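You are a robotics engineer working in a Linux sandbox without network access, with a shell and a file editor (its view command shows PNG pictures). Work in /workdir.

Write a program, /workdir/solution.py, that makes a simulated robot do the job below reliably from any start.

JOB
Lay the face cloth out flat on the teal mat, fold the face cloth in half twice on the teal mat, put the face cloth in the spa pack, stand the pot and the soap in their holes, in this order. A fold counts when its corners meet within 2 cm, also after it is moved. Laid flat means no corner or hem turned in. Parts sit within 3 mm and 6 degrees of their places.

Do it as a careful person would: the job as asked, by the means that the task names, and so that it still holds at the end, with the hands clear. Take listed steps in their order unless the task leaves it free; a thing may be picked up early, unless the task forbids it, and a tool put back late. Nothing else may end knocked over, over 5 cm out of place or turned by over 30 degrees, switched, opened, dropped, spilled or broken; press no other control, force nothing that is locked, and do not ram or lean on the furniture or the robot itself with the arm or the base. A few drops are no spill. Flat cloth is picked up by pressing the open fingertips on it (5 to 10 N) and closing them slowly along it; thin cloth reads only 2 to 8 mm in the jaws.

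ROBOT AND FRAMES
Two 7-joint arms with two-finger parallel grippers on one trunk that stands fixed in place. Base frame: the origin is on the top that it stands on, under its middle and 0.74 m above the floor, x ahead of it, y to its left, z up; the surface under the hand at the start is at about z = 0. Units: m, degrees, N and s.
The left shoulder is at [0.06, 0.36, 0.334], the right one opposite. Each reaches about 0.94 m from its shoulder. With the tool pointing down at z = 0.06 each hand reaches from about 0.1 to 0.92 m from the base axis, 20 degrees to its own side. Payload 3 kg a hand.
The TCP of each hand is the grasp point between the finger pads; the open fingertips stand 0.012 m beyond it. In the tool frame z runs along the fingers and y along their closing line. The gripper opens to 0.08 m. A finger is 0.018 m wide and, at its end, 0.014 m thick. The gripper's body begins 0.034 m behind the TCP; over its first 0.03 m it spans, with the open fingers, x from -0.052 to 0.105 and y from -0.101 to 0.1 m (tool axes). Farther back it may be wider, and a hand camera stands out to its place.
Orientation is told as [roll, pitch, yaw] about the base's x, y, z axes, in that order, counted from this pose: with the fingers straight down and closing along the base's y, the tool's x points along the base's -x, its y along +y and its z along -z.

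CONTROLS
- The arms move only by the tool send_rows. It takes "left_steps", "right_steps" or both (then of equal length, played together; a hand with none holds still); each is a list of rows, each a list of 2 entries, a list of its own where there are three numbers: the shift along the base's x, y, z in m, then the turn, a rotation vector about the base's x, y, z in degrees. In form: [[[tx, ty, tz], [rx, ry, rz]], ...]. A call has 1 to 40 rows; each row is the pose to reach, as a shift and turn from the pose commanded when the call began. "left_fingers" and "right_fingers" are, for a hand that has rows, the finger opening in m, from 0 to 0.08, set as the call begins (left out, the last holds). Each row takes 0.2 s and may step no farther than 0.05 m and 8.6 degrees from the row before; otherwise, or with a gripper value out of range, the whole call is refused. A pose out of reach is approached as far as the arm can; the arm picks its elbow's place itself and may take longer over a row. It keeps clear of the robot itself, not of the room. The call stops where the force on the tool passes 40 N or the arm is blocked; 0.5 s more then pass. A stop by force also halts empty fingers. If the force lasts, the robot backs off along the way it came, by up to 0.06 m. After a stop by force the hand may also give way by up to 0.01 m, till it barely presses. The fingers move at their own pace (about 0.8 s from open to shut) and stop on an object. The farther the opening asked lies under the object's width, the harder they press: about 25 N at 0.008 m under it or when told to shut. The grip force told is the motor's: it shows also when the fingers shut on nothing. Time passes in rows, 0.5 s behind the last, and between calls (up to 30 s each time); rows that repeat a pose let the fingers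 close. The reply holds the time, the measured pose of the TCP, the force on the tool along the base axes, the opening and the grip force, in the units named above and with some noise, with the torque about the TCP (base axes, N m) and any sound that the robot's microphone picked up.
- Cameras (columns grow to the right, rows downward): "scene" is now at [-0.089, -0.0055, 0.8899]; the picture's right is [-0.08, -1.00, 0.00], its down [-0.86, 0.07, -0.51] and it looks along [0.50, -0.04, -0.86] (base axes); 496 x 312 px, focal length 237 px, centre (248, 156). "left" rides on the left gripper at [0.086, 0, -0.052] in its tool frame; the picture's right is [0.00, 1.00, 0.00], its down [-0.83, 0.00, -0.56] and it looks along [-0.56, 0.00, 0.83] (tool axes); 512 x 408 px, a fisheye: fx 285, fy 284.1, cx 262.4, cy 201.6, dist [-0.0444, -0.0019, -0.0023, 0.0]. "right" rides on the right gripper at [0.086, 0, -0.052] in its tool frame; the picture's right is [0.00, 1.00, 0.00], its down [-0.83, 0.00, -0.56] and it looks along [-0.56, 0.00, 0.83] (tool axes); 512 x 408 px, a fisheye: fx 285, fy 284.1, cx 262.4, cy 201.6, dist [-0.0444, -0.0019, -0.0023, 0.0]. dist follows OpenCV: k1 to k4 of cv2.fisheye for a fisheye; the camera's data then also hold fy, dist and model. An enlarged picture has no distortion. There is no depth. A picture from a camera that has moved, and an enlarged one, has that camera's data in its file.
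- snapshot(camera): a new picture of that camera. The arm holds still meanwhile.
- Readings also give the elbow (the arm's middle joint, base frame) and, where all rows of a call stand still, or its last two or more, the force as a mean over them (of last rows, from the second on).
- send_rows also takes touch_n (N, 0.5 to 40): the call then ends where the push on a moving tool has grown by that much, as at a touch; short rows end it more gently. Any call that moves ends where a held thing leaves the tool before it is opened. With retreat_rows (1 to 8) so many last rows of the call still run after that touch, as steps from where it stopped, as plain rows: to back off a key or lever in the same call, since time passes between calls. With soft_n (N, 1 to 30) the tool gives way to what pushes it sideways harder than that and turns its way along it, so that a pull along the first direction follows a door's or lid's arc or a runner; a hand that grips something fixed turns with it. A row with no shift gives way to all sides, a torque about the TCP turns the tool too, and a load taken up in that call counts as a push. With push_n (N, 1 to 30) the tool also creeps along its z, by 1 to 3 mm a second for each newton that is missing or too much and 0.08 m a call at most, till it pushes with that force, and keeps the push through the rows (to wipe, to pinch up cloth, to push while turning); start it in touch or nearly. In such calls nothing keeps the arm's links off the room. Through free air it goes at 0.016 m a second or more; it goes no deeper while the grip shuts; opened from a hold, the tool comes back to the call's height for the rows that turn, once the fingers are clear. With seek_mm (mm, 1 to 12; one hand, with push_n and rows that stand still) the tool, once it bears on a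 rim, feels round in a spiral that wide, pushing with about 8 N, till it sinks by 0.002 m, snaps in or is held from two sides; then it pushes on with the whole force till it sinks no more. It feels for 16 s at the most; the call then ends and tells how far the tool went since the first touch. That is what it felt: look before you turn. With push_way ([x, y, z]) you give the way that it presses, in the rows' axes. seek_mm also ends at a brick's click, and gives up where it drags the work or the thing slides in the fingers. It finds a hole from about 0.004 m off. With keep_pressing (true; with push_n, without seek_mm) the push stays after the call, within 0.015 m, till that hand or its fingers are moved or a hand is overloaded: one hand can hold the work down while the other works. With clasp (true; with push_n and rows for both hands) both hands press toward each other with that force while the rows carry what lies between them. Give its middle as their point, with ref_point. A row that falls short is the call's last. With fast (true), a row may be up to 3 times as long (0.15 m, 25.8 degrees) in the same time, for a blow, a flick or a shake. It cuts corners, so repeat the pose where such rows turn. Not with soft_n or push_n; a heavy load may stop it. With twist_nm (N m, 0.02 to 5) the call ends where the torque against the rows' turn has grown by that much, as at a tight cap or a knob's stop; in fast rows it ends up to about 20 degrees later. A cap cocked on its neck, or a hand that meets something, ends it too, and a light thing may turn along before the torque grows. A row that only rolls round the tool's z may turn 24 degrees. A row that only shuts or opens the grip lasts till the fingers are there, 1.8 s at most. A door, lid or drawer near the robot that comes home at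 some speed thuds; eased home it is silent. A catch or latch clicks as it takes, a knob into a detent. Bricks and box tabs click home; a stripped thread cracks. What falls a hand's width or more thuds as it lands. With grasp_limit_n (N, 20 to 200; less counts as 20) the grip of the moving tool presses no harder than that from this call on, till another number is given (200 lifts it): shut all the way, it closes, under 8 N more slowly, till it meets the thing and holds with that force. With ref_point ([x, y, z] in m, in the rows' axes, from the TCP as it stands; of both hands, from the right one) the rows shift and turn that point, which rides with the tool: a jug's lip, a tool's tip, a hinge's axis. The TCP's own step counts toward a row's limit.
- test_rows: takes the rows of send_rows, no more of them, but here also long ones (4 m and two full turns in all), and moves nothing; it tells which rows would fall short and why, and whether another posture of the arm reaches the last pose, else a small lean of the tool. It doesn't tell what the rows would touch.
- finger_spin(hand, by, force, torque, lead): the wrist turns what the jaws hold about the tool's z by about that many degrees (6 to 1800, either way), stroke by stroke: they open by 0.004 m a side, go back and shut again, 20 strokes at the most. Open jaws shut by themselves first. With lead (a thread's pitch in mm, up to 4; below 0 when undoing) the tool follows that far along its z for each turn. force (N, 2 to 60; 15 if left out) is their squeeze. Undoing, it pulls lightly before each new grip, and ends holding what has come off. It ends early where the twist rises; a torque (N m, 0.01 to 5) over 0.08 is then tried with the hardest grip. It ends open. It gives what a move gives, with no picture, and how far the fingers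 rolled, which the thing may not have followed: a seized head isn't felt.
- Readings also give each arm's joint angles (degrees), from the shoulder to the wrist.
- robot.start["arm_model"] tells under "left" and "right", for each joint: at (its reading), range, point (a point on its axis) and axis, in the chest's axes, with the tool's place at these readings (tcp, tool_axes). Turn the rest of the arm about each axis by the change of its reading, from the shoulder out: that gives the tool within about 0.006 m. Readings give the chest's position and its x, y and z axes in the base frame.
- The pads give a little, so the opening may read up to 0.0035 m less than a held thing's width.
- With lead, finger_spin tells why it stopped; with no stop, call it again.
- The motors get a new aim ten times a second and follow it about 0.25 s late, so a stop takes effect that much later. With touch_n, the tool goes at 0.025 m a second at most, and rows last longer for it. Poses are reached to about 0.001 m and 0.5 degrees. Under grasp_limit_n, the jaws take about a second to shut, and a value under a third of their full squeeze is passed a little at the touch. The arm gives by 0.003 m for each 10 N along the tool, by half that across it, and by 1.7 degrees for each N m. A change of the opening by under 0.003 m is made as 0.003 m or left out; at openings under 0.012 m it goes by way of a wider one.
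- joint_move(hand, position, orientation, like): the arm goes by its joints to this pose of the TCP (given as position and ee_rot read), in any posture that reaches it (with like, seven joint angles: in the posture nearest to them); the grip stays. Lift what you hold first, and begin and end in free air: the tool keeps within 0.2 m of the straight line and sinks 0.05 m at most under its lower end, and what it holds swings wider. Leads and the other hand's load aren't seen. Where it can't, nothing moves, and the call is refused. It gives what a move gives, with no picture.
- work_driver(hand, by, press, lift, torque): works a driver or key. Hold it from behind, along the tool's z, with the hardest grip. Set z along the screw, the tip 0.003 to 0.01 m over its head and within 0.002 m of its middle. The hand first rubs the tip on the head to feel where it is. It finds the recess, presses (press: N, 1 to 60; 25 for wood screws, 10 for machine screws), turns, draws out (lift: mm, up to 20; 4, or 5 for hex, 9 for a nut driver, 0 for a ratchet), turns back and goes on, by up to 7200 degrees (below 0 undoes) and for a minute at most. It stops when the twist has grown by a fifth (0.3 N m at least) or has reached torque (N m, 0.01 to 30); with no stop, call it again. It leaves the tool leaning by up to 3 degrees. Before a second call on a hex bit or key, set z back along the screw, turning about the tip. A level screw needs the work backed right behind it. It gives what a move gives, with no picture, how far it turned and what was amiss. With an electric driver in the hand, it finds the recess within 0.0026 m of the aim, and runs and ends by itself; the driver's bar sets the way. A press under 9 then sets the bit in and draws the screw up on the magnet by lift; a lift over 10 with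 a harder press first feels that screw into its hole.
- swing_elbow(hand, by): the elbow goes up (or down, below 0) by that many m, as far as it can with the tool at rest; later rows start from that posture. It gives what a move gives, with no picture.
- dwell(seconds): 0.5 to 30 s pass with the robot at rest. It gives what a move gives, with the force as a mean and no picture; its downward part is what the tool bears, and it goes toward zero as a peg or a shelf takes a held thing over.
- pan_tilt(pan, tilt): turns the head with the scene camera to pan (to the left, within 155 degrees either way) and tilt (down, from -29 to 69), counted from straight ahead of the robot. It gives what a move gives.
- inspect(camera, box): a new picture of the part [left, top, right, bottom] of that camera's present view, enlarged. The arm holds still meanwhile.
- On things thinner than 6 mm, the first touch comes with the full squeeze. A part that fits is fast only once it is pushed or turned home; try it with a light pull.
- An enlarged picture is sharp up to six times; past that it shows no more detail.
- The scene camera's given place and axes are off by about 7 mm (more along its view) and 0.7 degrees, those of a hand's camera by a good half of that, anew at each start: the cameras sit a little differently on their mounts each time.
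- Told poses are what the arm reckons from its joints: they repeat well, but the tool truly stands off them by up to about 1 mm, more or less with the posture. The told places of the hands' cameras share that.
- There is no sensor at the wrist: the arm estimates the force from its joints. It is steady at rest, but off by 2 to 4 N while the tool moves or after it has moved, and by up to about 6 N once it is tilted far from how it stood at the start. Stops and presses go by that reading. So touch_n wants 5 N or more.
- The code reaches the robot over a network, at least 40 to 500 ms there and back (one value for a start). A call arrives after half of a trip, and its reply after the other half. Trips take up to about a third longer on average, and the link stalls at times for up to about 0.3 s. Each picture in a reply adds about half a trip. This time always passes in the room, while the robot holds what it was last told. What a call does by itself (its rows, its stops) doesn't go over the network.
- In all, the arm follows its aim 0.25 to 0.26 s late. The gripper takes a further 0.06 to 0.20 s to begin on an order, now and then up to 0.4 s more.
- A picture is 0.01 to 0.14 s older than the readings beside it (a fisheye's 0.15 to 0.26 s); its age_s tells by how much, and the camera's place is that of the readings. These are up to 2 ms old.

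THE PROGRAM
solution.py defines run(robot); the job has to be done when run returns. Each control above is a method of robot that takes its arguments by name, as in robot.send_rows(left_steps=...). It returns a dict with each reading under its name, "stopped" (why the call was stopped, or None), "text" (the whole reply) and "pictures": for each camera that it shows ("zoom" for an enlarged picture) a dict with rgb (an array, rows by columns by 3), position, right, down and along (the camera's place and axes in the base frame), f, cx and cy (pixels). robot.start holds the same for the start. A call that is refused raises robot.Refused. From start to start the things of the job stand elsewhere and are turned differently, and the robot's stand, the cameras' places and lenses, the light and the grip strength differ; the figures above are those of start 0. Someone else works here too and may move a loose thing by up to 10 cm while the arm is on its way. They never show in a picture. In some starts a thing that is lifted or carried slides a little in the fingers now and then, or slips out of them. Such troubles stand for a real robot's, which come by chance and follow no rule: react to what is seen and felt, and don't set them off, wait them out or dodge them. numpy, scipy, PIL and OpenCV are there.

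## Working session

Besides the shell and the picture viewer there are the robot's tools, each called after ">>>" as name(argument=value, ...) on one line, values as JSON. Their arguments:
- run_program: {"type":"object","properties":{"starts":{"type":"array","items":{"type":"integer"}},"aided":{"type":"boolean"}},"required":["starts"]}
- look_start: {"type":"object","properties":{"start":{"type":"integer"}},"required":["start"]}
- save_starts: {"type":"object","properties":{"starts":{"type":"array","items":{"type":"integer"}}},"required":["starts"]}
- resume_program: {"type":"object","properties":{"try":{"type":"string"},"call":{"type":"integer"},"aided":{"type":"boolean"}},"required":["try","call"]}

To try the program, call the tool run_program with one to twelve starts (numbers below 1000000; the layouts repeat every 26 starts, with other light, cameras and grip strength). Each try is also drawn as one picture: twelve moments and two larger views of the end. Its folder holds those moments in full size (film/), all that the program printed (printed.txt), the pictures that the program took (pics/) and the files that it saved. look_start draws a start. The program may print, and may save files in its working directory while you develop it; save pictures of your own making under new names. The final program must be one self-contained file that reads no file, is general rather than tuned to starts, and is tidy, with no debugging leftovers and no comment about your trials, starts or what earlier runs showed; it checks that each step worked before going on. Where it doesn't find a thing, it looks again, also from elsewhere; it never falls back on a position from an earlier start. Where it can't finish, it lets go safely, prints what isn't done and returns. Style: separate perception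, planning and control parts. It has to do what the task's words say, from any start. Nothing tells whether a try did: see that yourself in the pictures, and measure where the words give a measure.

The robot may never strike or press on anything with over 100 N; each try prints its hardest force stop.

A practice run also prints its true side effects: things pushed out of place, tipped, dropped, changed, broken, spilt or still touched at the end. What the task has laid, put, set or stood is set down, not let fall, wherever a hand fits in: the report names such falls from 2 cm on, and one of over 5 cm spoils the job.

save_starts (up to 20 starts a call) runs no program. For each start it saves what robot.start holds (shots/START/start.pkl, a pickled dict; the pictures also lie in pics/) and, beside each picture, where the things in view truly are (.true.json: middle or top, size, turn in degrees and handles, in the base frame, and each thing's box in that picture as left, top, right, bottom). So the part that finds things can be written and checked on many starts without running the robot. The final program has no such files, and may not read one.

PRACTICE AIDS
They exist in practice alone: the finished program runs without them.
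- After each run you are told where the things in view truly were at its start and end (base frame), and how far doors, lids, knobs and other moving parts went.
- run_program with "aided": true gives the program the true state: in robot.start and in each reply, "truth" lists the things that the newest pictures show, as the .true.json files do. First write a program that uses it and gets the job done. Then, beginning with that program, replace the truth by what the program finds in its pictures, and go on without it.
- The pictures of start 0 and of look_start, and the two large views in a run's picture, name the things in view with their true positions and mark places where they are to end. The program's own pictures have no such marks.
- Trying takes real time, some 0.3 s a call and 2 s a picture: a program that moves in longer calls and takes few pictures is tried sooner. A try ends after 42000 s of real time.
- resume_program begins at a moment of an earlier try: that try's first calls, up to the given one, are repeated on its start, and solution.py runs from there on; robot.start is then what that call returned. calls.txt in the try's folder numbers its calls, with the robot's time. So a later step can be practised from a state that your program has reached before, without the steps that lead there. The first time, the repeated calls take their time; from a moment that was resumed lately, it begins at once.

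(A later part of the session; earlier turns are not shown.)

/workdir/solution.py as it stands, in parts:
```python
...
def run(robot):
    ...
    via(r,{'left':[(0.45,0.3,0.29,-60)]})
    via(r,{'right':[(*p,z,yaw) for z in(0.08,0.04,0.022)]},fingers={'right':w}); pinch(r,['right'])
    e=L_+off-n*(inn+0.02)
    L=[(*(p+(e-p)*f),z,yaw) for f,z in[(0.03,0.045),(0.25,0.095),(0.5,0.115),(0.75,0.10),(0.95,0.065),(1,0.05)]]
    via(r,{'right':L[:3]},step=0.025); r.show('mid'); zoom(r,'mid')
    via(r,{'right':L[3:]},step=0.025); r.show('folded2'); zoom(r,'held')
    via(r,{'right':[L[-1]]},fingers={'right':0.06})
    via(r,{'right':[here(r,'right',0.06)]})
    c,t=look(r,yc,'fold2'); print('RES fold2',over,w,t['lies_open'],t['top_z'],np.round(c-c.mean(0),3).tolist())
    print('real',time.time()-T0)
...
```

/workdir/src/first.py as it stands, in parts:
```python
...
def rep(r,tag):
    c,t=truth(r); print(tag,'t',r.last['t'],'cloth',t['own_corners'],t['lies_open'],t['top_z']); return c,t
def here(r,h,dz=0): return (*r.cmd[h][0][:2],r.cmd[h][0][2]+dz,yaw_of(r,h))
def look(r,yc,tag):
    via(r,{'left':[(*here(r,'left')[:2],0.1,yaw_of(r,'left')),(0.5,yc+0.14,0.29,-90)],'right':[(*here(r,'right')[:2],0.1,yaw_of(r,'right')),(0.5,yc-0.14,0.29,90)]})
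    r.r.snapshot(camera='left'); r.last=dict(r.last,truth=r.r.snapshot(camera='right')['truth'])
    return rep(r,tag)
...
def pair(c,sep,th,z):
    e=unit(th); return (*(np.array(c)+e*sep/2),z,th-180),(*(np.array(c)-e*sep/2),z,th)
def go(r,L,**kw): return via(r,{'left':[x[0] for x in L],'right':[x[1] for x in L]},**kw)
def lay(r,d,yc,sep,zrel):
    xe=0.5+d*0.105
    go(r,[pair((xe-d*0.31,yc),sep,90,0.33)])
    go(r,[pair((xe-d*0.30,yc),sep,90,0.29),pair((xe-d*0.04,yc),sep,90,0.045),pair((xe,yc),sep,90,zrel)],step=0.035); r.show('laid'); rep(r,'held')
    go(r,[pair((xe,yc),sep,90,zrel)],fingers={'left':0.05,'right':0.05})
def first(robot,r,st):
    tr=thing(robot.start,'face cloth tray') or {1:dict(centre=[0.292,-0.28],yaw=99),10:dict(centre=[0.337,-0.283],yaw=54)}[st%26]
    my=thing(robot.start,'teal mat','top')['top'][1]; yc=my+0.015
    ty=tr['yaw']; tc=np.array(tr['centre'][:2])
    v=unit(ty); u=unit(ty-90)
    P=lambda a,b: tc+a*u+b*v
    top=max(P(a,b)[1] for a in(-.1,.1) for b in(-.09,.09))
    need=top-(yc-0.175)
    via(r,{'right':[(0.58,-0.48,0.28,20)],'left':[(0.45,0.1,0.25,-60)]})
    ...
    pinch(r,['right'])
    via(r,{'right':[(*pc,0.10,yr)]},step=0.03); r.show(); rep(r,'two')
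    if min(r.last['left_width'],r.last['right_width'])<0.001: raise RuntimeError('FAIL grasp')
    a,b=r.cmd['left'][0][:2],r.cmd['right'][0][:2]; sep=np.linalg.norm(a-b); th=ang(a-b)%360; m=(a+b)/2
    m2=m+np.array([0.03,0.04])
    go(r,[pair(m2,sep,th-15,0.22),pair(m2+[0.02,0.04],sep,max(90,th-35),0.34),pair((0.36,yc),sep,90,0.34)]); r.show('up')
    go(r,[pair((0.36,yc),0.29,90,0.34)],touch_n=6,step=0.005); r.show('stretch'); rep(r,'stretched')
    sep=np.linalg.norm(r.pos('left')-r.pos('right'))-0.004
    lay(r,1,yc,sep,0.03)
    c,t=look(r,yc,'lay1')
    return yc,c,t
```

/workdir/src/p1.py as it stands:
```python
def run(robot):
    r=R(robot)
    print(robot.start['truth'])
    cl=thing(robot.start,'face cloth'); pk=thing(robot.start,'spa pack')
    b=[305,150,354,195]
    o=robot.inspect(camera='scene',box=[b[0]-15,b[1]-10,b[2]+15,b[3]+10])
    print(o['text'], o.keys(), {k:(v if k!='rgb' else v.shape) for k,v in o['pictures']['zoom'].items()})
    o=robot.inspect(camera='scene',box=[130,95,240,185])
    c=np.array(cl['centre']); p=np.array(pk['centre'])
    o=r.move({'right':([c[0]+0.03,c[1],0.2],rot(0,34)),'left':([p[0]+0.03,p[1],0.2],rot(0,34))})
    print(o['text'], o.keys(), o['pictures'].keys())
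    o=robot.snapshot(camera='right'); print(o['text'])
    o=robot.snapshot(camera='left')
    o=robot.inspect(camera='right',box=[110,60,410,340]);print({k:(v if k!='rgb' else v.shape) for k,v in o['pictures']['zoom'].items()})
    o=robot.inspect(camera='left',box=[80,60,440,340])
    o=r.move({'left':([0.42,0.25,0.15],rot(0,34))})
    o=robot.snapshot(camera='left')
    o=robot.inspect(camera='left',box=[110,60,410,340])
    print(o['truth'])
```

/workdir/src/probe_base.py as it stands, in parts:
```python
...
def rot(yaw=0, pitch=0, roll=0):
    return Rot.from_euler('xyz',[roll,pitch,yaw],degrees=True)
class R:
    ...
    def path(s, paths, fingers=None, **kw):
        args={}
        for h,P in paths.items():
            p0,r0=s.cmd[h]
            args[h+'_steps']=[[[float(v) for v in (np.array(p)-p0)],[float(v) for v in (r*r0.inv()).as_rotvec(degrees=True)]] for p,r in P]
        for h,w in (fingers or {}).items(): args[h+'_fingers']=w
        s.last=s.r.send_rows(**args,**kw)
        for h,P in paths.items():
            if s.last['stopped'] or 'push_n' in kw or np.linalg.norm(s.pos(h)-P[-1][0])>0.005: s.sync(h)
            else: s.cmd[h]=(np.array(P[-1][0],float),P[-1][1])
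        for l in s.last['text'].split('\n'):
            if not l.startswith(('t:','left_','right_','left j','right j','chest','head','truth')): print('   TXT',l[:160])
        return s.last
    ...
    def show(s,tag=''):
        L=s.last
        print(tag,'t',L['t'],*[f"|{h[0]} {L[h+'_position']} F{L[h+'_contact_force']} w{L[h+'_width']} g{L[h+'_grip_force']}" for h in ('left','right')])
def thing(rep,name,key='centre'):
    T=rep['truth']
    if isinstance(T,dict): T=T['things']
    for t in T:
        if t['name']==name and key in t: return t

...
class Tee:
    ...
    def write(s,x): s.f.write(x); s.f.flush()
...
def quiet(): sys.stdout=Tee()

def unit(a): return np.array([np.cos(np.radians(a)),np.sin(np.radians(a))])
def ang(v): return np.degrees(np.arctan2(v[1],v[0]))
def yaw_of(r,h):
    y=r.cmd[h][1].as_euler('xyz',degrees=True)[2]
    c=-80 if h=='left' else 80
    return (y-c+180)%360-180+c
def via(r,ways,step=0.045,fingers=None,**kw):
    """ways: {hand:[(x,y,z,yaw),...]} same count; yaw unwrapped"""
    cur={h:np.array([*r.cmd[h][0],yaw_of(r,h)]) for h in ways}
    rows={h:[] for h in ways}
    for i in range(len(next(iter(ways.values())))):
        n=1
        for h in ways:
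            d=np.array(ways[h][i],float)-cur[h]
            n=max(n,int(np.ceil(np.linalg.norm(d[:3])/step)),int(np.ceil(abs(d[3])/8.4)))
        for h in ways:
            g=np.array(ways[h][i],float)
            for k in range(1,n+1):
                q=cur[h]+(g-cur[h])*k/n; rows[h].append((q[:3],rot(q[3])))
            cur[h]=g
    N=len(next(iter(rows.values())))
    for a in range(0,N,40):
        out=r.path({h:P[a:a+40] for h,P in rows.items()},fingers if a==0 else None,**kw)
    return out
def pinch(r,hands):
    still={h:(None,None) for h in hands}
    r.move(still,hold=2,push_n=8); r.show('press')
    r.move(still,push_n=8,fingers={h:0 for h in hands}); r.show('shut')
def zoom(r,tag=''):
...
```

View /workdir/view/m.png

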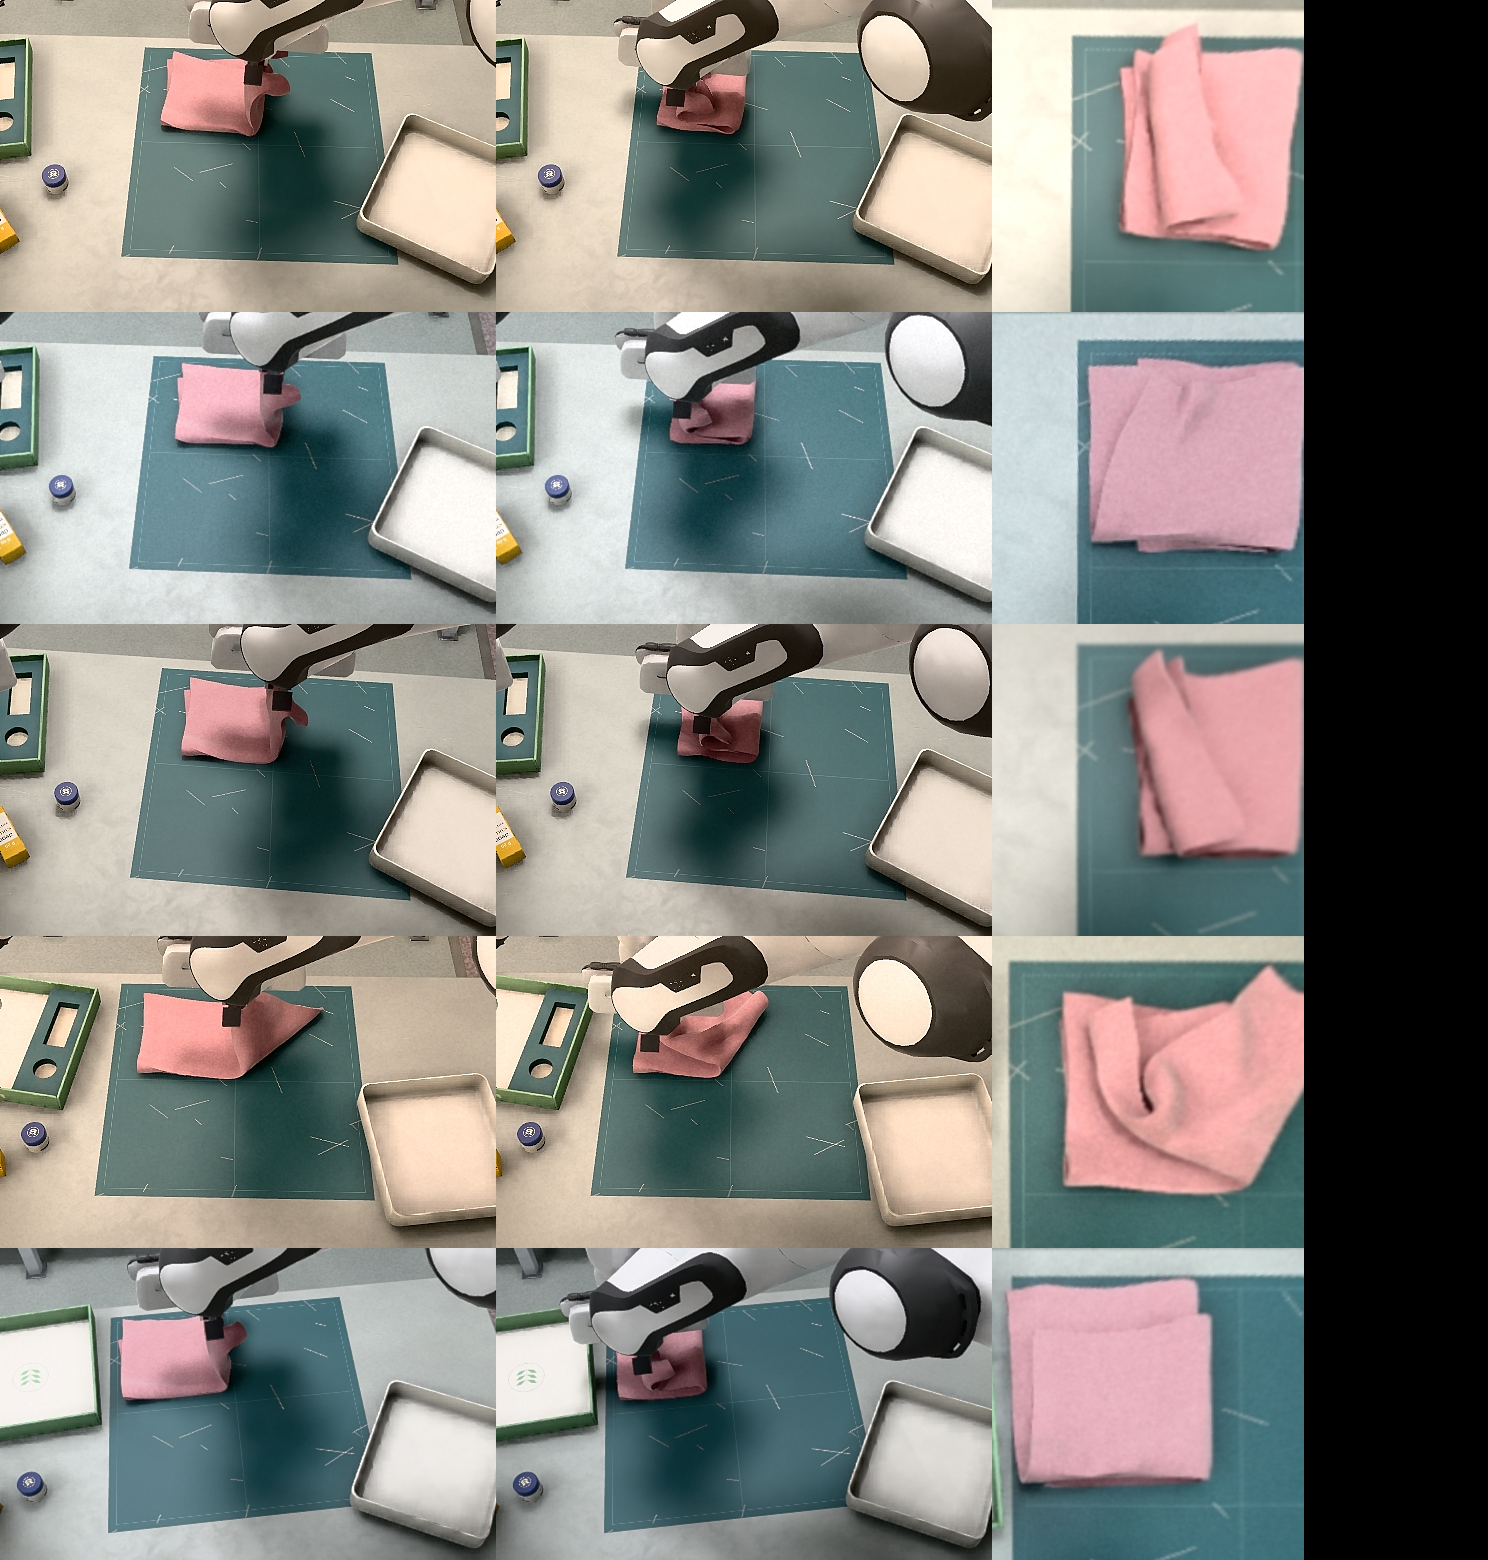

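```bash
cd /workdir; python3 - <<'E'
s=open('src/first.py').read()
a=s.index('def via('); b=s.index('def pinch(')
s=s[:a]+'''def via(r,ways,step=0.045,fingers=None,**kw):
    def six(h):
        e=r.cmd[h][1].as_euler('xyz',degrees=True); return np.array([*r.cmd[h][0],yaw_of(r,h),e[1],e[0]])
    cur={h:six(h) for h in ways}
    rows={h:[] for h in ways}
    ways={h:[np.array((list(x)+[0,0])[:6],float) for x in W] for h,W in ways.items()}
    for i in range(len(next(iter(ways.values())))):
        n=1
        for h in ways:
            d=ways[h][i]-cur[h]
            n=max(n,int(np.ceil(np.linalg.norm(d[:3])/step)),int(np.ceil(np.abs(d[3:]).sum()/8.4)))
        for h in ways:
            g=ways[h][i]
            for k in range(1,n+1):
                q=cur[h]+(g-cur[h])*k/n; rows[h].append((q[:3],rot(*q[3:])))
            cur[h]=g
    N=len(next(iter(rows.values())))
    for a in range(0,N,40):
        out=r.path({h:P[a:a+40] for h,P in rows.items()},fingers if a==0 else None,**kw)
        if out['stopped']: break
    return out
'''+s[b:]
a=s.index('def lay('); b=s.index('def first(')
s=s[:a]+'''def lay(r,d,yc,sep,zrel,inn=0.03):
    xe=0.5+d*(0.15-inn-0.012-(zrel-0.05)*0.5)
    go(r,[pair((xe-d*0.31,yc),sep,90,0.33)])
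    go(r,[pair((xe-d*0.30,yc),sep,90,0.29),pair((xe-d*0.05,yc),sep,90,zrel+0.013),pair((xe,yc),sep,90,zrel)],step=0.035); r.show('laid'); rep(r,'held')
    go(r,[pair((xe,yc),sep,90,zrel)],fingers={'left':0.05,'right':0.05})
def sides(c): return np.round([np.linalg.norm(c[i,:2]-c[(i+1)%4,:2]) for i in range(4)],3)
def down(r,W,z=0.014,zs=0.05,fingers=None):
    """W: {hand:(x,y,yaw[,pitch,roll])}"""
    via(r,{h:[(*w[:2],max(zs+0.03,0.08),*w[2:]),(*w[:2],zs,*w[2:])] for h,w in W.items()},fingers=fingers)
    via(r,{h:[(*w[:2],z,*w[2:])] for h,w in W.items()},touch_n=6,step=0.01); r.show('down')
'''+s[b:]
s=s.replace('def first(robot,r,st):','def first(robot,r,st,zrel=0.075):').replace('lay(r,1,yc,sep,0.03)','lay(r,1,yc,sep,zrel,0.04)')
open('src/first.py','w').write(s)
s=open('src/probe_base.py').read()
s=s.replace("'head','truth'))","'head','truth','stops so far')) and 'changed by as much' not in l")
open('src/probe_base.py','w').write(s)
E
cat > src/common.py <<'E'
def flat(robot,r,st,zrel=0.075):
    yc,c,t=first(robot,r,st,zrel); print('RES first',zrel,t['lies_open'],t['top_z'],sides(c))
    for k in range(3):
        if sides(c).min()>0.288 and t['top_z']<0.014 and t['lies_open']>0.97: return yc,c,t
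        i,j=[(0,1),(2,3)][k%2]
        a,b=sorted([c[i,:2],c[j,:2]],key=lambda p:-p[1]); e=(a-b)/np.linalg.norm(a-b); n=np.array([e[1],-e[0]])
        if n@(np.array(t['centre'][:2])-a)<0: n=-n
        th=ang(e); w=0.035; inn=0.003+w/2
        pl=a-e*0.016+n*inn; pr=b+e*0.016+n*inn
        down(r,{'left':(*pl,th-180),'right':(*pr,th)},z=0.016,fingers={'left':w,'right':w}); pinch(r,['left','right'])
        sep=np.linalg.norm(pl-pr); m=(pl+pr)/2; d=-1 if n[0]>0 else 1
        go(r,[pair(m,sep,th,0.06),pair(m+n*0.15,sep,th,0.25),pair((0.5-d*0.2,yc),sep,90,0.33)]); r.show('up')
        lay(r,d,yc,sep,0.05,inn)
        c,t=look(r,yc,'lay%d'%(k+2)); print('RES lay',t['lies_open'],t['top_z'],sides(c))
    if t['lies_open']<0.95: raise RuntimeError('not flat')
    return yc,c,t
def spread(c):
    c=c[:,:2]; return 'rel',np.round((c-c.mean(0))*1000).astype(int).tolist(),'max',round(max(np.linalg.norm(a-b) for a in c for b in c),3)
E
cat > src/p7.py <<'E'
STARTS=[2,28,54,80,5,31,57,83,12,38,11,37]
def run(robot):
    quiet()
    import time,os; T0=time.time(); st=int(os.getcwd().split('start')[-1]); k=STARTS.index(st)
    r=R(robot)
    yc,c,t=flat(robot,r,st,[0.065,0.08,0.095][k%3])
    # fold 1 by the middle, laid toward -x (spine near, hems far)
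    w=[0.035,0.045][k%2]; zr=[0.028,0.045][k//2%2]
    a=(c[0,:2]+c[3,:2])/2; b=(c[1,:2]+c[2,:2])/2; e=(a-b)/np.linalg.norm(a-b); th=ang(e)
    pl=a-e*0.018; pr=b+e*0.018; sep=np.linalg.norm(pl-pr); m=(pl+pr)/2
    down(r,{'left':(*pl,th-180),'right':(*pr,th)},z=0.016,fingers={'left':w,'right':w}); pinch(r,['left','right'])
    xe=0.44
    go(r,[pair(m,sep,th,0.10),pair(m,sep,th,0.17),pair((xe+0.19,yc),sep,90,0.175)],step=0.03); rep(r,'hang'); robot.snapshot(camera='right')
    go(r,[pair((xe+0.16,yc),sep,90,0.15),pair((xe+0.03,yc),sep,90,zr+0.015),pair((xe,yc),sep,90,zr)],step=0.025); rep(r,'held'); robot.snapshot(camera='right')
    go(r,[pair((xe,yc),sep,90,zr)],fingers={'left':0.05,'right':0.05})
    c,t=look(r,yc,'fold1'); print('RES fold1',w,zr,t['lies_open'],t['top_z'],np.round(c[0]-c[3],3),np.round(c[1]-c[2],3))
    # fold 2 by the middle, laid toward +y
    w=[0.045,0.06,0.06][k%3]; zr=[0.035,0.05][k%2]; roll=[0,0,25][k//4]
    cen=np.array(t['centre'][:2]); L_=(c[0,:2]+c[3,:2])/2; R_=(c[1,:2]+c[2,:2])/2
    n=(L_-R_)/np.linalg.norm(L_-R_); q=np.array([n[1],-n[0]]); mid=(L_+R_)/2
    p=mid+q*((cen-mid)@q+[0.0,0.0,0.025][k%3]); yaw=ang(n)-90
    via(r,{'right':[(0.5,-0.4,0.29,20)]})
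    down(r,{'left':(*p,yaw)},z=0.016,fingers={'left':w}); pinch(r,['left'])
    ye=yc+0.06; x=p[0]
    via(r,{'left':[(*p,0.10,yaw),(*p,0.17,yaw),(x,ye-0.19,0.18,0)]},step=0.03); zoom(r,'hang'); robot.snapshot(camera='left')
    E=(x,ye,zr+roll*0.0008,0,0,-roll)
    via(r,{'left':[(x,ye-0.16,0.15,0),(x,ye-0.03,zr+0.015+roll*0.0008,0,0,-roll),E]},step=0.025); r.show('laid'); zoom(r,'held'); robot.snapshot(camera='left')
    via(r,{'left':[E]},fingers={'left':0.06})
    via(r,{'left':[here(r,'left',0.08)]})
    c,t=look(r,yc,'fold2'); print('RES fold2',w,zr,roll,t['lies_open'],t['top_z'],spread(c))
    # transfer by the spine
    over,w=[(-0.005,0.05),(0.01,0.05),(-0.005,0.07),(0.01,0.065)][k%4]
    cen=np.array(t['centre'][:2]); p=cen+[0,0.071-over-w/2]
    via(r,{'right':[(0.5,-0.4,0.29,20)]})
    down(r,{'left':(*p,0)},z=0.014,zs=0.06,fingers={'left':w}); robot.snapshot(camera='left'); pinch(r,['left']); robot.snapshot(camera='left')
    via(r,{'left':[(*p,0.06,0),(*(p-[0,0.08]),0.15,0),(*(p-[0,0.10]),0.22,0)]},step=0.03); r.show('up'); zoom(r,'hang'); robot.snapshot(camera='left')
    B=thing(robot.start,'spa pack','top'); b=np.array(B['top'][:2]); yaw=B['yaw']%180-90; n=unit(yaw+90)
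    e=b+n*0.045
    via(r,{'left':[(*(b-n*0.085),0.22,yaw),(*(b-n*0.085),0.165,yaw)]})
    E=(*e,0.05,yaw)
    via(r,{'left':[(*(b-n*0.065),0.14,yaw),(*(e-n*0.02),0.06,yaw),E]},step=0.025); robot.snapshot(camera='left')
    via(r,{'left':[E]},fingers={'left':0.05})
    via(r,{'left':[(*e,0.12,yaw),(*(b-[0.05,0]),0.25,yaw)]})
    r.last=dict(r.last,truth=robot.snapshot(camera='left')['truth'])
    c,t=rep(r,'pack'); print('RES pack',over,w,t['lies_open'],t['top_z'],spread(c),'off',np.round(t['centre'][:2]-b,3))
    print('real',time.time()-T0)
E
cat src/probe_base.py src/first.py src/common.py src/p7.py > solution.py; python3 -m py_compile solution.py
cat > tools/res.sh <<'E'
#!/bin/bash
cd /workdir; N=$1; shift
for s in "$@"; do echo -n "== $s "; grep -E "^RES|^shut|TXT|Error" runs/${N}_start$s/log.txt | sed -E 's/^shut t ([0-9.]+) \|l [^w]*w([0-9.]+) g([0-9.]+) \|r [^w]*w([0-9.]+) g([0-9.]+)/w \2 \4/; s/ 0\.0(79|80|49|50|8|5)[0-9]?$//' | cut -c1-140 | tr '\n' ';' | sed 's/RES/\n /g'; echo; done
E
chmod +x tools/res.sh
```

```text
Traceback (most recent call last):
  File "<stdin>", line 2, in <module>
ValueError: substring not found
```

>>> run_program(starts=[2,28,54,80,5,31,57,83,12,38,11,37], aided=true)

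```text
start 2: the program crashed; ended at 0 s after 0 calls; force stops 0; side effects: none; picture: runs/014_start2/film.png
truly, at the start (base frame, m): face cloth middle [0.415, -0.277, 0.018], its own corners [[0.288, -0.312, 0.016], [0.457, -0.397, 0.007], [0.533, -0.265, 0.007], [0.367, -0.152, 0.011]], 40% lying open; teal mat top [0.5, -0.06, 0.0], turned 90.0 degrees; spa pack top [0.545, 0.489, 0.004], turned -81.0 degrees; spa pack middle [0.551, 0.451, 0.018], turned -81.0 degrees; night cream pot middle [0.418, 0.243, 0.016], turned 101.0 degrees; boxed soap middle [0.347, 0.32, 0.014], turned -52.0 degrees; face cloth tray middle [0.416, -0.276, 0.02], turned 64.0 degrees
truly, at the end (base frame, m): face cloth middle [0.415, -0.277, 0.018], its own corners [[0.288, -0.312, 0.016], [0.457, -0.397, 0.007], [0.533, -0.265, 0.007], [0.367, -0.152, 0.011]], 40% lying open; teal mat top [0.5, -0.06, 0.0], turned 90.0 degrees; spa pack top [0.545, 0.489, 0.004], turned -81.0 degrees; spa pack middle [0.551, 0.451, 0.018], turned -81.0 degrees; night cream pot middle [0.418, 0.243, 0.016], turned 101.0 degrees; boxed soap middle [0.347, 0.32, 0.014], turned -52.0 degrees; face cloth tray middle [0.416, -0.276, 0.02], turned 64.0 degrees
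Traceback (most recent call last):
  File "solution.py", line 195, in run
    yc,c,t=flat(robot,r,st,[0.065,0.08,0.095][k%3])
           ~~~~^^^^^^^^^^^^^^^^^^^^^^^^^^^^^^^^^^^^
  File "solution.py", line 173, in flat
    yc,c,t=first(robot,r,st,zrel); print('RES first',zrel,t['lies_open'],t['top_z'],sides(c))
           ~~~~~^^^^^^^^^^^^^^^^^
TypeError: first() takes 3 positional arguments but 4 were given

start 28: the program crashed; ended at 0 s after 0 calls; force stops 0; side effects: none; picture: runs/014_start28/film.png
truly, at the start (base frame, m): face cloth middle [0.415, -0.277, 0.018], its own corners [[0.288, -0.312, 0.016], [0.457, -0.396, 0.007], [0.533, -0.265, 0.007], [0.367, -0.152, 0.011]], 40% lying open; teal mat top [0.5, -0.06, 0.0], turned 90.0 degrees; spa pack top [0.544, 0.489, 0.004], turned -81.0 degrees; spa pack middle [0.551, 0.452, 0.018], turned -81.0 degrees; night cream pot middle [0.418, 0.243, 0.016], turned 101.0 degrees; boxed soap middle [0.347, 0.32, 0.014], turned -52.0 degrees; face cloth tray middle [0.416, -0.276, 0.02], turned 64.0 degrees
truly, at the end (base frame, m): face cloth middle [0.415, -0.277, 0.018], its own corners [[0.288, -0.312, 0.016], [0.457, -0.396, 0.007], [0.533, -0.265, 0.007], [0.367, -0.152, 0.011]], 40% lying open; teal mat top [0.5, -0.06, 0.0], turned 90.0 degrees; spa pack top [0.544, 0.489, 0.004], turned -81.0 degrees; spa pack middle [0.551, 0.452, 0.018], turned -81.0 degrees; night cream pot middle [0.418, 0.243, 0.016], turned 101.0 degrees; boxed soap middle [0.347, 0.32, 0.014], turned -52.0 degrees; face cloth tray middle [0.416, -0.276, 0.02], turned 64.0 degrees
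Traceback (most recent call last):
  File "solution.py", line 195, in run
    yc,c,t=flat(robot,r,st,[0.065,0.08,0.095][k%3])
           ~~~~^^^^^^^^^^^^^^^^^^^^^^^^^^^^^^^^^^^^
  File "solution.py", line 173, in flat
    yc,c,t=first(robot,r,st,zrel); print('RES first',zrel,t['lies_open'],t['top_z'],sides(c))
           ~~~~~^^^^^^^^^^^^^^^^^
TypeError: first() takes 3 positional arguments but 4 were given

start 54: the program crashed; ended at 0 s after 0 calls; force stops 0; side effects: none; picture: runs/014_start54/film.png
truly, at the start (base frame, m): face cloth middle [0.415, -0.277, 0.018], its own corners [[0.288, -0.312, 0.016], [0.457, -0.397, 0.007], [0.533, -0.265, 0.007], [0.367, -0.152, 0.011]], 40% lying open; teal mat top [0.5, -0.06, 0.0], turned 90.0 degrees; spa pack top [0.545, 0.489, 0.004], turned -81.0 degrees; spa pack middle [0.551, 0.451, 0.018], turned -81.0 degrees; night cream pot middle [0.418, 0.243, 0.016], turned 101.0 degrees; boxed soap middle [0.347, 0.32, 0.014], turned -52.0 degrees; face cloth tray middle [0.416, -0.276, 0.02], turned 64.0 degrees
truly, at the end (base frame, m): face cloth middle [0.415, -0.277, 0.018], its own corners [[0.288, -0.312, 0.016], [0.457, -0.397, 0.007], [0.533, -0.265, 0.007], [0.367, -0.152, 0.011]], 40% lying open; teal mat top [0.5, -0.06, 0.0], turned 90.0 degrees; spa pack top [0.545, 0.489, 0.004], turned -81.0 degrees; spa pack middle [0.551, 0.451, 0.018], turned -81.0 degrees; night cream pot middle [0.418, 0.243, 0.016], turned 101.0 degrees; boxed soap middle [0.347, 0.32, 0.014], turned -52.0 degrees; face cloth tray middle [0.416, -0.276, 0.02], turned 64.0 degrees
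Traceback (most recent call last):
  File "solution.py", line 195, in run
    yc,c,t=flat(robot,r,st,[0.065,0.08,0.095][k%3])
           ~~~~^^^^^^^^^^^^^^^^^^^^^^^^^^^^^^^^^^^^
  File "solution.py", line 173, in flat
    yc,c,t=first(robot,r,st,zrel); print('RES first',zrel,t['lies_open'],t['top_z'],sides(c))
           ~~~~~^^^^^^^^^^^^^^^^^
TypeError: first() takes 3 positional arguments but 4 were given

start 80: the program crashed; ended at 0 s after 0 calls; force stops 0; side effects: none; picture: runs/014_start80/film.png
truly, at the start (base frame, m): face cloth middle [0.415, -0.277, 0.018], its own corners [[0.288, -0.312, 0.016], [0.457, -0.396, 0.007], [0.533, -0.265, 0.007], [0.367, -0.152, 0.011]], 40% lying open; teal mat top [0.5, -0.06, 0.0], turned 90.0 degrees; spa pack top [0.544, 0.489, 0.004], turned -81.0 degrees; spa pack middle [0.551, 0.452, 0.018], turned -81.0 degrees; night cream pot middle [0.418, 0.243, 0.016], turned 101.0 degrees; boxed soap middle [0.347, 0.32, 0.014], turned -52.0 degrees; face cloth tray middle [0.416, -0.276, 0.02], turned 64.0 degrees
truly, at the end (base frame, m): face cloth middle [0.415, -0.277, 0.018], its own corners [[0.288, -0.312, 0.016], [0.457, -0.396, 0.007], [0.533, -0.265, 0.007], [0.367, -0.152, 0.011]], 40% lying open; teal mat top [0.5, -0.06, 0.0], turned 90.0 degrees; spa pack top [0.544, 0.489, 0.004], turned -81.0 degrees; spa pack middle [0.551, 0.452, 0.018], turned -81.0 degrees; night cream pot middle [0.418, 0.243, 0.016], turned 101.0 degrees; boxed soap middle [0.347, 0.32, 0.014], turned -52.0 degrees; face cloth tray middle [0.416, -0.276, 0.02], turned 64.0 degrees
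Traceback (most recent call last):
  File "solution.py", line 195, in run
    yc,c,t=flat(robot,r,st,[0.065,0.08,0.095][k%3])
           ~~~~^^^^^^^^^^^^^^^^^^^^^^^^^^^^^^^^^^^^
  File "solution.py", line 173, in flat
    yc,c,t=first(robot,r,st,zrel); print('RES first',zrel,t['lies_open'],t['top_z'],sides(c))
           ~~~~~^^^^^^^^^^^^^^^^^
TypeError: first() takes 3 positional arguments but 4 were given

start 5: the program crashed; ended at 0 s after 0 calls; force stops 0; side effects: none; picture: runs/014_start5/film.png
truly, at the start (base frame, m): face cloth middle [0.379, -0.3, 0.018], its own corners [[0.293, -0.4, 0.016], [0.481, -0.376, 0.007], [0.471, -0.225, 0.007], [0.27, -0.223, 0.011]], 39% lying open; teal mat top [0.5, -0.01, 0.0], turned 90.0 degrees; spa pack top [0.577, 0.413, 0.004], turned -99.0 degrees; spa pack middle [0.571, 0.375, 0.018], turned -99.0 degrees; night cream pot middle [0.387, 0.277, 0.016], turned 86.0 degrees; boxed soap middle [0.338, 0.359, 0.014], turned -166.0 degrees; face cloth tray middle [0.38, -0.299, 0.02], turned 97.0 degrees
truly, at the end (base frame, m): face cloth middle [0.379, -0.3, 0.018], its own corners [[0.293, -0.4, 0.016], [0.481, -0.376, 0.007], [0.471, -0.225, 0.007], [0.27, -0.223, 0.011]], 39% lying open; teal mat top [0.5, -0.01, 0.0], turned 90.0 degrees; spa pack top [0.577, 0.413, 0.004], turned -99.0 degrees; spa pack middle [0.571, 0.375, 0.018], turned -99.0 degrees; night cream pot middle [0.387, 0.277, 0.016], turned 86.0 degrees; boxed soap middle [0.338, 0.359, 0.014], turned -166.0 degrees; face cloth tray middle [0.38, -0.299, 0.02], turned 97.0 degrees
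Traceback (most recent call last):
  File "solution.py", line 195, in run
    yc,c,t=flat(robot,r,st,[0.065,0.08,0.095][k%3])
           ~~~~^^^^^^^^^^^^^^^^^^^^^^^^^^^^^^^^^^^^
  File "solution.py", line 173, in flat
    yc,c,t=first(robot,r,st,zrel); print('RES first',zrel,t['lies_open'],t['top_z'],sides(c))
           ~~~~~^^^^^^^^^^^^^^^^^
TypeError: first() takes 3 positional arguments but 4 were given

start 31: the program crashed; ended at 0 s after 0 calls; force stops 0; side effects: none; picture: runs/014_start31/film.png
truly, at the start (base frame, m): face cloth middle [0.379, -0.3, 0.018], its own corners [[0.293, -0.4, 0.016], [0.481, -0.376, 0.007], [0.471, -0.225, 0.007], [0.27, -0.223, 0.011]], 39% lying open; teal mat top [0.5, -0.01, 0.0], turned 90.0 degrees; spa pack top [0.577, 0.412, 0.004], turned -99.0 degrees; spa pack middle [0.571, 0.375, 0.018], turned -99.0 degrees; night cream pot middle [0.387, 0.277, 0.016], turned 86.0 degrees; boxed soap middle [0.338, 0.359, 0.014], turned -166.0 degrees; face cloth tray middle [0.38, -0.299, 0.02], turned 97.0 degrees
truly, at the end (base frame, m): face cloth middle [0.379, -0.3, 0.018], its own corners [[0.293, -0.4, 0.016], [0.481, -0.376, 0.007], [0.471, -0.225, 0.007], [0.27, -0.223, 0.011]], 39% lying open; teal mat top [0.5, -0.01, 0.0], turned 90.0 degrees; spa pack top [0.577, 0.412, 0.004], turned -99.0 degrees; spa pack middle [0.571, 0.375, 0.018], turned -99.0 degrees; night cream pot middle [0.387, 0.277, 0.016], turned 86.0 degrees; boxed soap middle [0.338, 0.359, 0.014], turned -166.0 degrees; face cloth tray middle [0.38, -0.299, 0.02], turned 97.0 degrees
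Traceback (most recent call last):
  File "solution.py", line 195, in run
    yc,c,t=flat(robot,r,st,[0.065,0.08,0.095][k%3])
           ~~~~^^^^^^^^^^^^^^^^^^^^^^^^^^^^^^^^^^^^
  File "solution.py", line 173, in flat
    yc,c,t=first(robot,r,st,zrel); print('RES first',zrel,t['lies_open'],t['top_z'],sides(c))
           ~~~~~^^^^^^^^^^^^^^^^^
TypeError: first() takes 3 positional arguments but 4 were given

start 57: the program crashed; ended at 0 s after 0 calls; force stops 0; side effects: none; picture: runs/014_start57/film.png
truly, at the start (base frame, m): face cloth middle [0.379, -0.3, 0.018], its own corners [[0.293, -0.4, 0.016], [0.481, -0.376, 0.007], [0.471, -0.225, 0.007], [0.27, -0.223, 0.011]], 39% lying open; teal mat top [0.5, -0.01, 0.0], turned 90.0 degrees; spa pack top [0.577, 0.413, 0.004], turned -99.0 degrees; spa pack middle [0.571, 0.375, 0.018], turned -99.0 degrees; night cream pot middle [0.387, 0.277, 0.016], turned 86.0 degrees; boxed soap middle [0.338, 0.359, 0.014], turned -166.0 degrees; face cloth tray middle [0.38, -0.299, 0.02], turned 97.0 degrees
truly, at the end (base frame, m): face cloth middle [0.379, -0.3, 0.018], its own corners [[0.293, -0.4, 0.016], [0.481, -0.376, 0.007], [0.471, -0.225, 0.007], [0.27, -0.223, 0.011]], 39% lying open; teal mat top [0.5, -0.01, 0.0], turned 90.0 degrees; spa pack top [0.577, 0.413, 0.004], turned -99.0 degrees; spa pack middle [0.571, 0.375, 0.018], turned -99.0 degrees; night cream pot middle [0.387, 0.277, 0.016], turned 86.0 degrees; boxed soap middle [0.338, 0.359, 0.014], turned -166.0 degrees; face cloth tray middle [0.38, -0.299, 0.02], turned 97.0 degrees
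Traceback (most recent call last):
  File "solution.py", line 195, in run
    yc,c,t=flat(robot,r,st,[0.065,0.08,0.095][k%3])
           ~~~~^^^^^^^^^^^^^^^^^^^^^^^^^^^^^^^^^^^^
  File "solution.py", line 173, in flat
    yc,c,t=first(robot,r,st,zrel); print('RES first',zrel,t['lies_open'],t['top_z'],sides(c))
           ~~~~~^^^^^^^^^^^^^^^^^
TypeError: first() takes 3 positional arguments but 4 were given

start 83: the program crashed; ended at 0 s after 0 calls; force stops 0; side effects: none; picture: runs/014_start83/film.png
truly, at the start (base frame, m): face cloth middle [0.379, -0.3, 0.018], its own corners [[0.293, -0.4, 0.016], [0.481, -0.376, 0.007], [0.471, -0.225, 0.007], [0.27, -0.223, 0.011]], 39% lying open; teal mat top [0.5, -0.01, 0.0], turned 90.0 degrees; spa pack top [0.577, 0.412, 0.004], turned -99.0 degrees; spa pack middle [0.571, 0.375, 0.018], turned -99.0 degrees; night cream pot middle [0.387, 0.277, 0.016], turned 86.0 degrees; boxed soap middle [0.338, 0.359, 0.014], turned -166.0 degrees; face cloth tray middle [0.38, -0.299, 0.02], turned 97.0 degrees
truly, at the end (base frame, m): face cloth middle [0.379, -0.3, 0.018], its own corners [[0.293, -0.4, 0.016], [0.481, -0.376, 0.007], [0.471, -0.225, 0.007], [0.27, -0.223, 0.011]], 39% lying open; teal mat top [0.5, -0.01, 0.0], turned 90.0 degrees; spa pack top [0.577, 0.412, 0.004], turned -99.0 degrees; spa pack middle [0.571, 0.375, 0.018], turned -99.0 degrees; night cream pot middle [0.387, 0.277, 0.016], turned 86.0 degrees; boxed soap middle [0.338, 0.359, 0.014], turned -166.0 degrees; face cloth tray middle [0.38, -0.299, 0.02], turned 97.0 degrees
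Traceback (most recent call last):
  File "solution.py", line 195, in run
    yc,c,t=flat(robot,r,st,[0.065,0.08,0.095][k%3])
           ~~~~^^^^^^^^^^^^^^^^^^^^^^^^^^^^^^^^^^^^
  File "solution.py", line 173, in flat
    yc,c,t=first(robot,r,st,zrel); print('RES first',zrel,t['lies_open'],t['top_z'],sides(c))
           ~~~~~^^^^^^^^^^^^^^^^^
TypeError: first() takes 3 positional arguments but 4 were given

start 12: the program crashed; ended at 0 s after 0 calls; force stops 0; side effects: none; picture: runs/014_start12/film.png
truly, at the start (base frame, m): face cloth middle [0.36, -0.246, 0.018], its own corners [[0.232, -0.279, 0.016], [0.4, -0.366, 0.007], [0.478, -0.236, 0.007], [0.314, -0.12, 0.011]], 40% lying open; teal mat top [0.5, -0.01, 0.0], turned 90.0 degrees; spa pack top [0.584, 0.301, 0.004], turned 94.0 degrees; spa pack middle [0.581, 0.339, 0.018], turned 94.0 degrees; night cream pot middle [0.381, 0.289, 0.016], turned 117.0 degrees; boxed soap middle [0.33, 0.363, 0.014], turned 68.0 degrees; face cloth tray middle [0.361, -0.245, 0.02], turned 63.0 degrees
truly, at the end (base frame, m): face cloth middle [0.36, -0.246, 0.018], its own corners [[0.232, -0.279, 0.016], [0.4, -0.366, 0.007], [0.478, -0.236, 0.007], [0.314, -0.12, 0.011]], 40% lying open; teal mat top [0.5, -0.01, 0.0], turned 90.0 degrees; spa pack top [0.584, 0.301, 0.004], turned 94.0 degrees; spa pack middle [0.581, 0.339, 0.018], turned 94.0 degrees; night cream pot middle [0.381, 0.289, 0.016], turned 117.0 degrees; boxed soap middle [0.33, 0.363, 0.014], turned 68.0 degrees; face cloth tray middle [0.361, -0.245, 0.02], turned 63.0 degrees
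Traceback (most recent call last):
  File "solution.py", line 195, in run
    yc,c,t=flat(robot,r,st,[0.065,0.08,0.095][k%3])
           ~~~~^^^^^^^^^^^^^^^^^^^^^^^^^^^^^^^^^^^^
  File "solution.py", line 173, in flat
    yc,c,t=first(robot,r,st,zrel); print('RES first',zrel,t['lies_open'],t['top_z'],sides(c))
           ~~~~~^^^^^^^^^^^^^^^^^
TypeError: first() takes 3 positional arguments but 4 were given

start 38: the program crashed; ended at 0 s after 0 calls; force stops 0; side effects: none; picture: runs/014_start38/film.png
truly, at the start (base frame, m): face cloth middle [0.36, -0.246, 0.018], its own corners [[0.232, -0.279, 0.016], [0.4, -0.366, 0.007], [0.478, -0.236, 0.007], [0.314, -0.12, 0.011]], 40% lying open; teal mat top [0.5, -0.01, 0.0], turned 90.0 degrees; spa pack top [0.584, 0.301, 0.004], turned 94.0 degrees; spa pack middle [0.581, 0.339, 0.018], turned 94.0 degrees; night cream pot middle [0.381, 0.289, 0.016], turned 117.0 degrees; boxed soap middle [0.33, 0.363, 0.014], turned 68.0 degrees; face cloth tray middle [0.361, -0.245, 0.02], turned 63.0 degrees
truly, at the end (base frame, m): face cloth middle [0.36, -0.246, 0.018], its own corners [[0.232, -0.279, 0.016], [0.4, -0.366, 0.007], [0.478, -0.236, 0.007], [0.314, -0.12, 0.011]], 40% lying open; teal mat top [0.5, -0.01, 0.0], turned 90.0 degrees; spa pack top [0.584, 0.301, 0.004], turned 94.0 degrees; spa pack middle [0.581, 0.339, 0.018], turned 94.0 degrees; night cream pot middle [0.381, 0.289, 0.016], turned 117.0 degrees; boxed soap middle [0.33, 0.363, 0.014], turned 68.0 degrees; face cloth tray middle [0.361, -0.245, 0.02], turned 63.0 degrees
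Traceback (most recent call last):
  File "solution.py", line 195, in run
    yc,c,t=flat(robot,r,st,[0.065,0.08,0.095][k%3])
           ~~~~^^^^^^^^^^^^^^^^^^^^^^^^^^^^^^^^^^^^
  File "solution.py", line 173, in flat
    yc,c,t=first(robot,r,st,zrel); print('RES first',zrel,t['lies_open'],t['top_z'],sides(c))
           ~~~~~^^^^^^^^^^^^^^^^^
TypeError: first() takes 3 positional arguments but 4 were given

start 11: the program crashed; ended at 0 s after 0 calls; force stops 0; side effects: none; picture: runs/014_start11/film.png
truly, at the start (base frame, m): face cloth middle [0.45, -0.257, 0.018], its own corners [[0.361, -0.354, 0.016], [0.55, -0.336, 0.007], [0.543, -0.184, 0.007], [0.343, -0.176, 0.011]], 40% lying open; teal mat top [0.5, -0.01, 0.0], turned 90.0 degrees; spa pack top [0.575, 0.421, 0.004], turned -86.0 degrees; spa pack middle [0.578, 0.383, 0.018], turned -86.0 degrees; night cream pot middle [0.41, 0.286, 0.016], turned 100.0 degrees; boxed soap middle [0.384, 0.374, 0.014], turned 131.0 degrees; face cloth tray middle [0.451, -0.255, 0.02], turned 96.0 degrees
truly, at the end (base frame, m): face cloth middle [0.45, -0.257, 0.018], its own corners [[0.361, -0.354, 0.016], [0.55, -0.336, 0.007], [0.543, -0.184, 0.007], [0.343, -0.176, 0.011]], 40% lying open; teal mat top [0.5, -0.01, 0.0], turned 90.0 degrees; spa pack top [0.575, 0.421, 0.004], turned -86.0 degrees; spa pack middle [0.578, 0.383, 0.018], turned -86.0 degrees; night cream pot middle [0.41, 0.286, 0.016], turned 100.0 degrees; boxed soap middle [0.384, 0.374, 0.014], turned 131.0 degrees; face cloth tray middle [0.451, -0.255, 0.02], turned 96.0 degrees
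Traceback (most recent call last):
  File "solution.py", line 195, in run
    yc,c,t=flat(robot,r,st,[0.065,0.08,0.095][k%3])
           ~~~~^^^^^^^^^^^^^^^^^^^^^^^^^^^^^^^^^^^^
  File "solution.py", line 173, in flat
    yc,c,t=first(robot,r,st,zrel); print('RES first',zrel,t['lies_open'],t['top_z'],sides(c))
           ~~~~~^^^^^^^^^^^^^^^^^
TypeError: first() takes 3 positional arguments but 4 were given

start 37: the program crashed; ended at 0 s after 0 calls; force stops 0; side effects: none; picture: runs/014_start37/film.png
truly, at the start (base frame, m): face cloth middle [0.45, -0.256, 0.018], its own corners [[0.361, -0.354, 0.016], [0.55, -0.335, 0.007], [0.544, -0.184, 0.007], [0.343, -0.176, 0.011]], 40% lying open; teal mat top [0.5, -0.01, 0.0], turned 90.0 degrees; spa pack top [0.575, 0.421, 0.004], turned -86.0 degrees; spa pack middle [0.578, 0.383, 0.018], turned -86.0 degrees; night cream pot middle [0.41, 0.286, 0.016], turned 100.0 degrees; boxed soap middle [0.384, 0.374, 0.014], turned 131.0 degrees; face cloth tray middle [0.451, -0.255, 0.02], turned 96.0 degrees
truly, at the end (base frame, m): face cloth middle [0.45, -0.256, 0.018], its own corners [[0.361, -0.354, 0.016], [0.55, -0.335, 0.007], [0.544, -0.184, 0.007], [0.343, -0.176, 0.011]], 40% lying open; teal mat top [0.5, -0.01, 0.0], turned 90.0 degrees; spa pack top [0.575, 0.421, 0.004], turned -86.0 degrees; spa pack middle [0.578, 0.383, 0.018], turned -86.0 degrees; night cream pot middle [0.41, 0.286, 0.016], turned 100.0 degrees; boxed soap middle [0.384, 0.374, 0.014], turned 131.0 degrees; face cloth tray middle [0.451, -0.255, 0.02], turned 96.0 degrees
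Traceback (most recent call last):
  File "solution.py", line 195, in run
    yc,c,t=flat(robot,r,st,[0.065,0.08,0.095][k%3])
           ~~~~^^^^^^^^^^^^^^^^^^^^^^^^^^^^^^^^^^^^
  File "solution.py", line 173, in flat
    yc,c,t=first(robot,r,st,zrel); print('RES first',zrel,t['lies_open'],t['top_z'],sides(c))
           ~~~~~^^^^^^^^^^^^^^^^^
TypeError: first() takes 3 positional arguments but 4 were given
```

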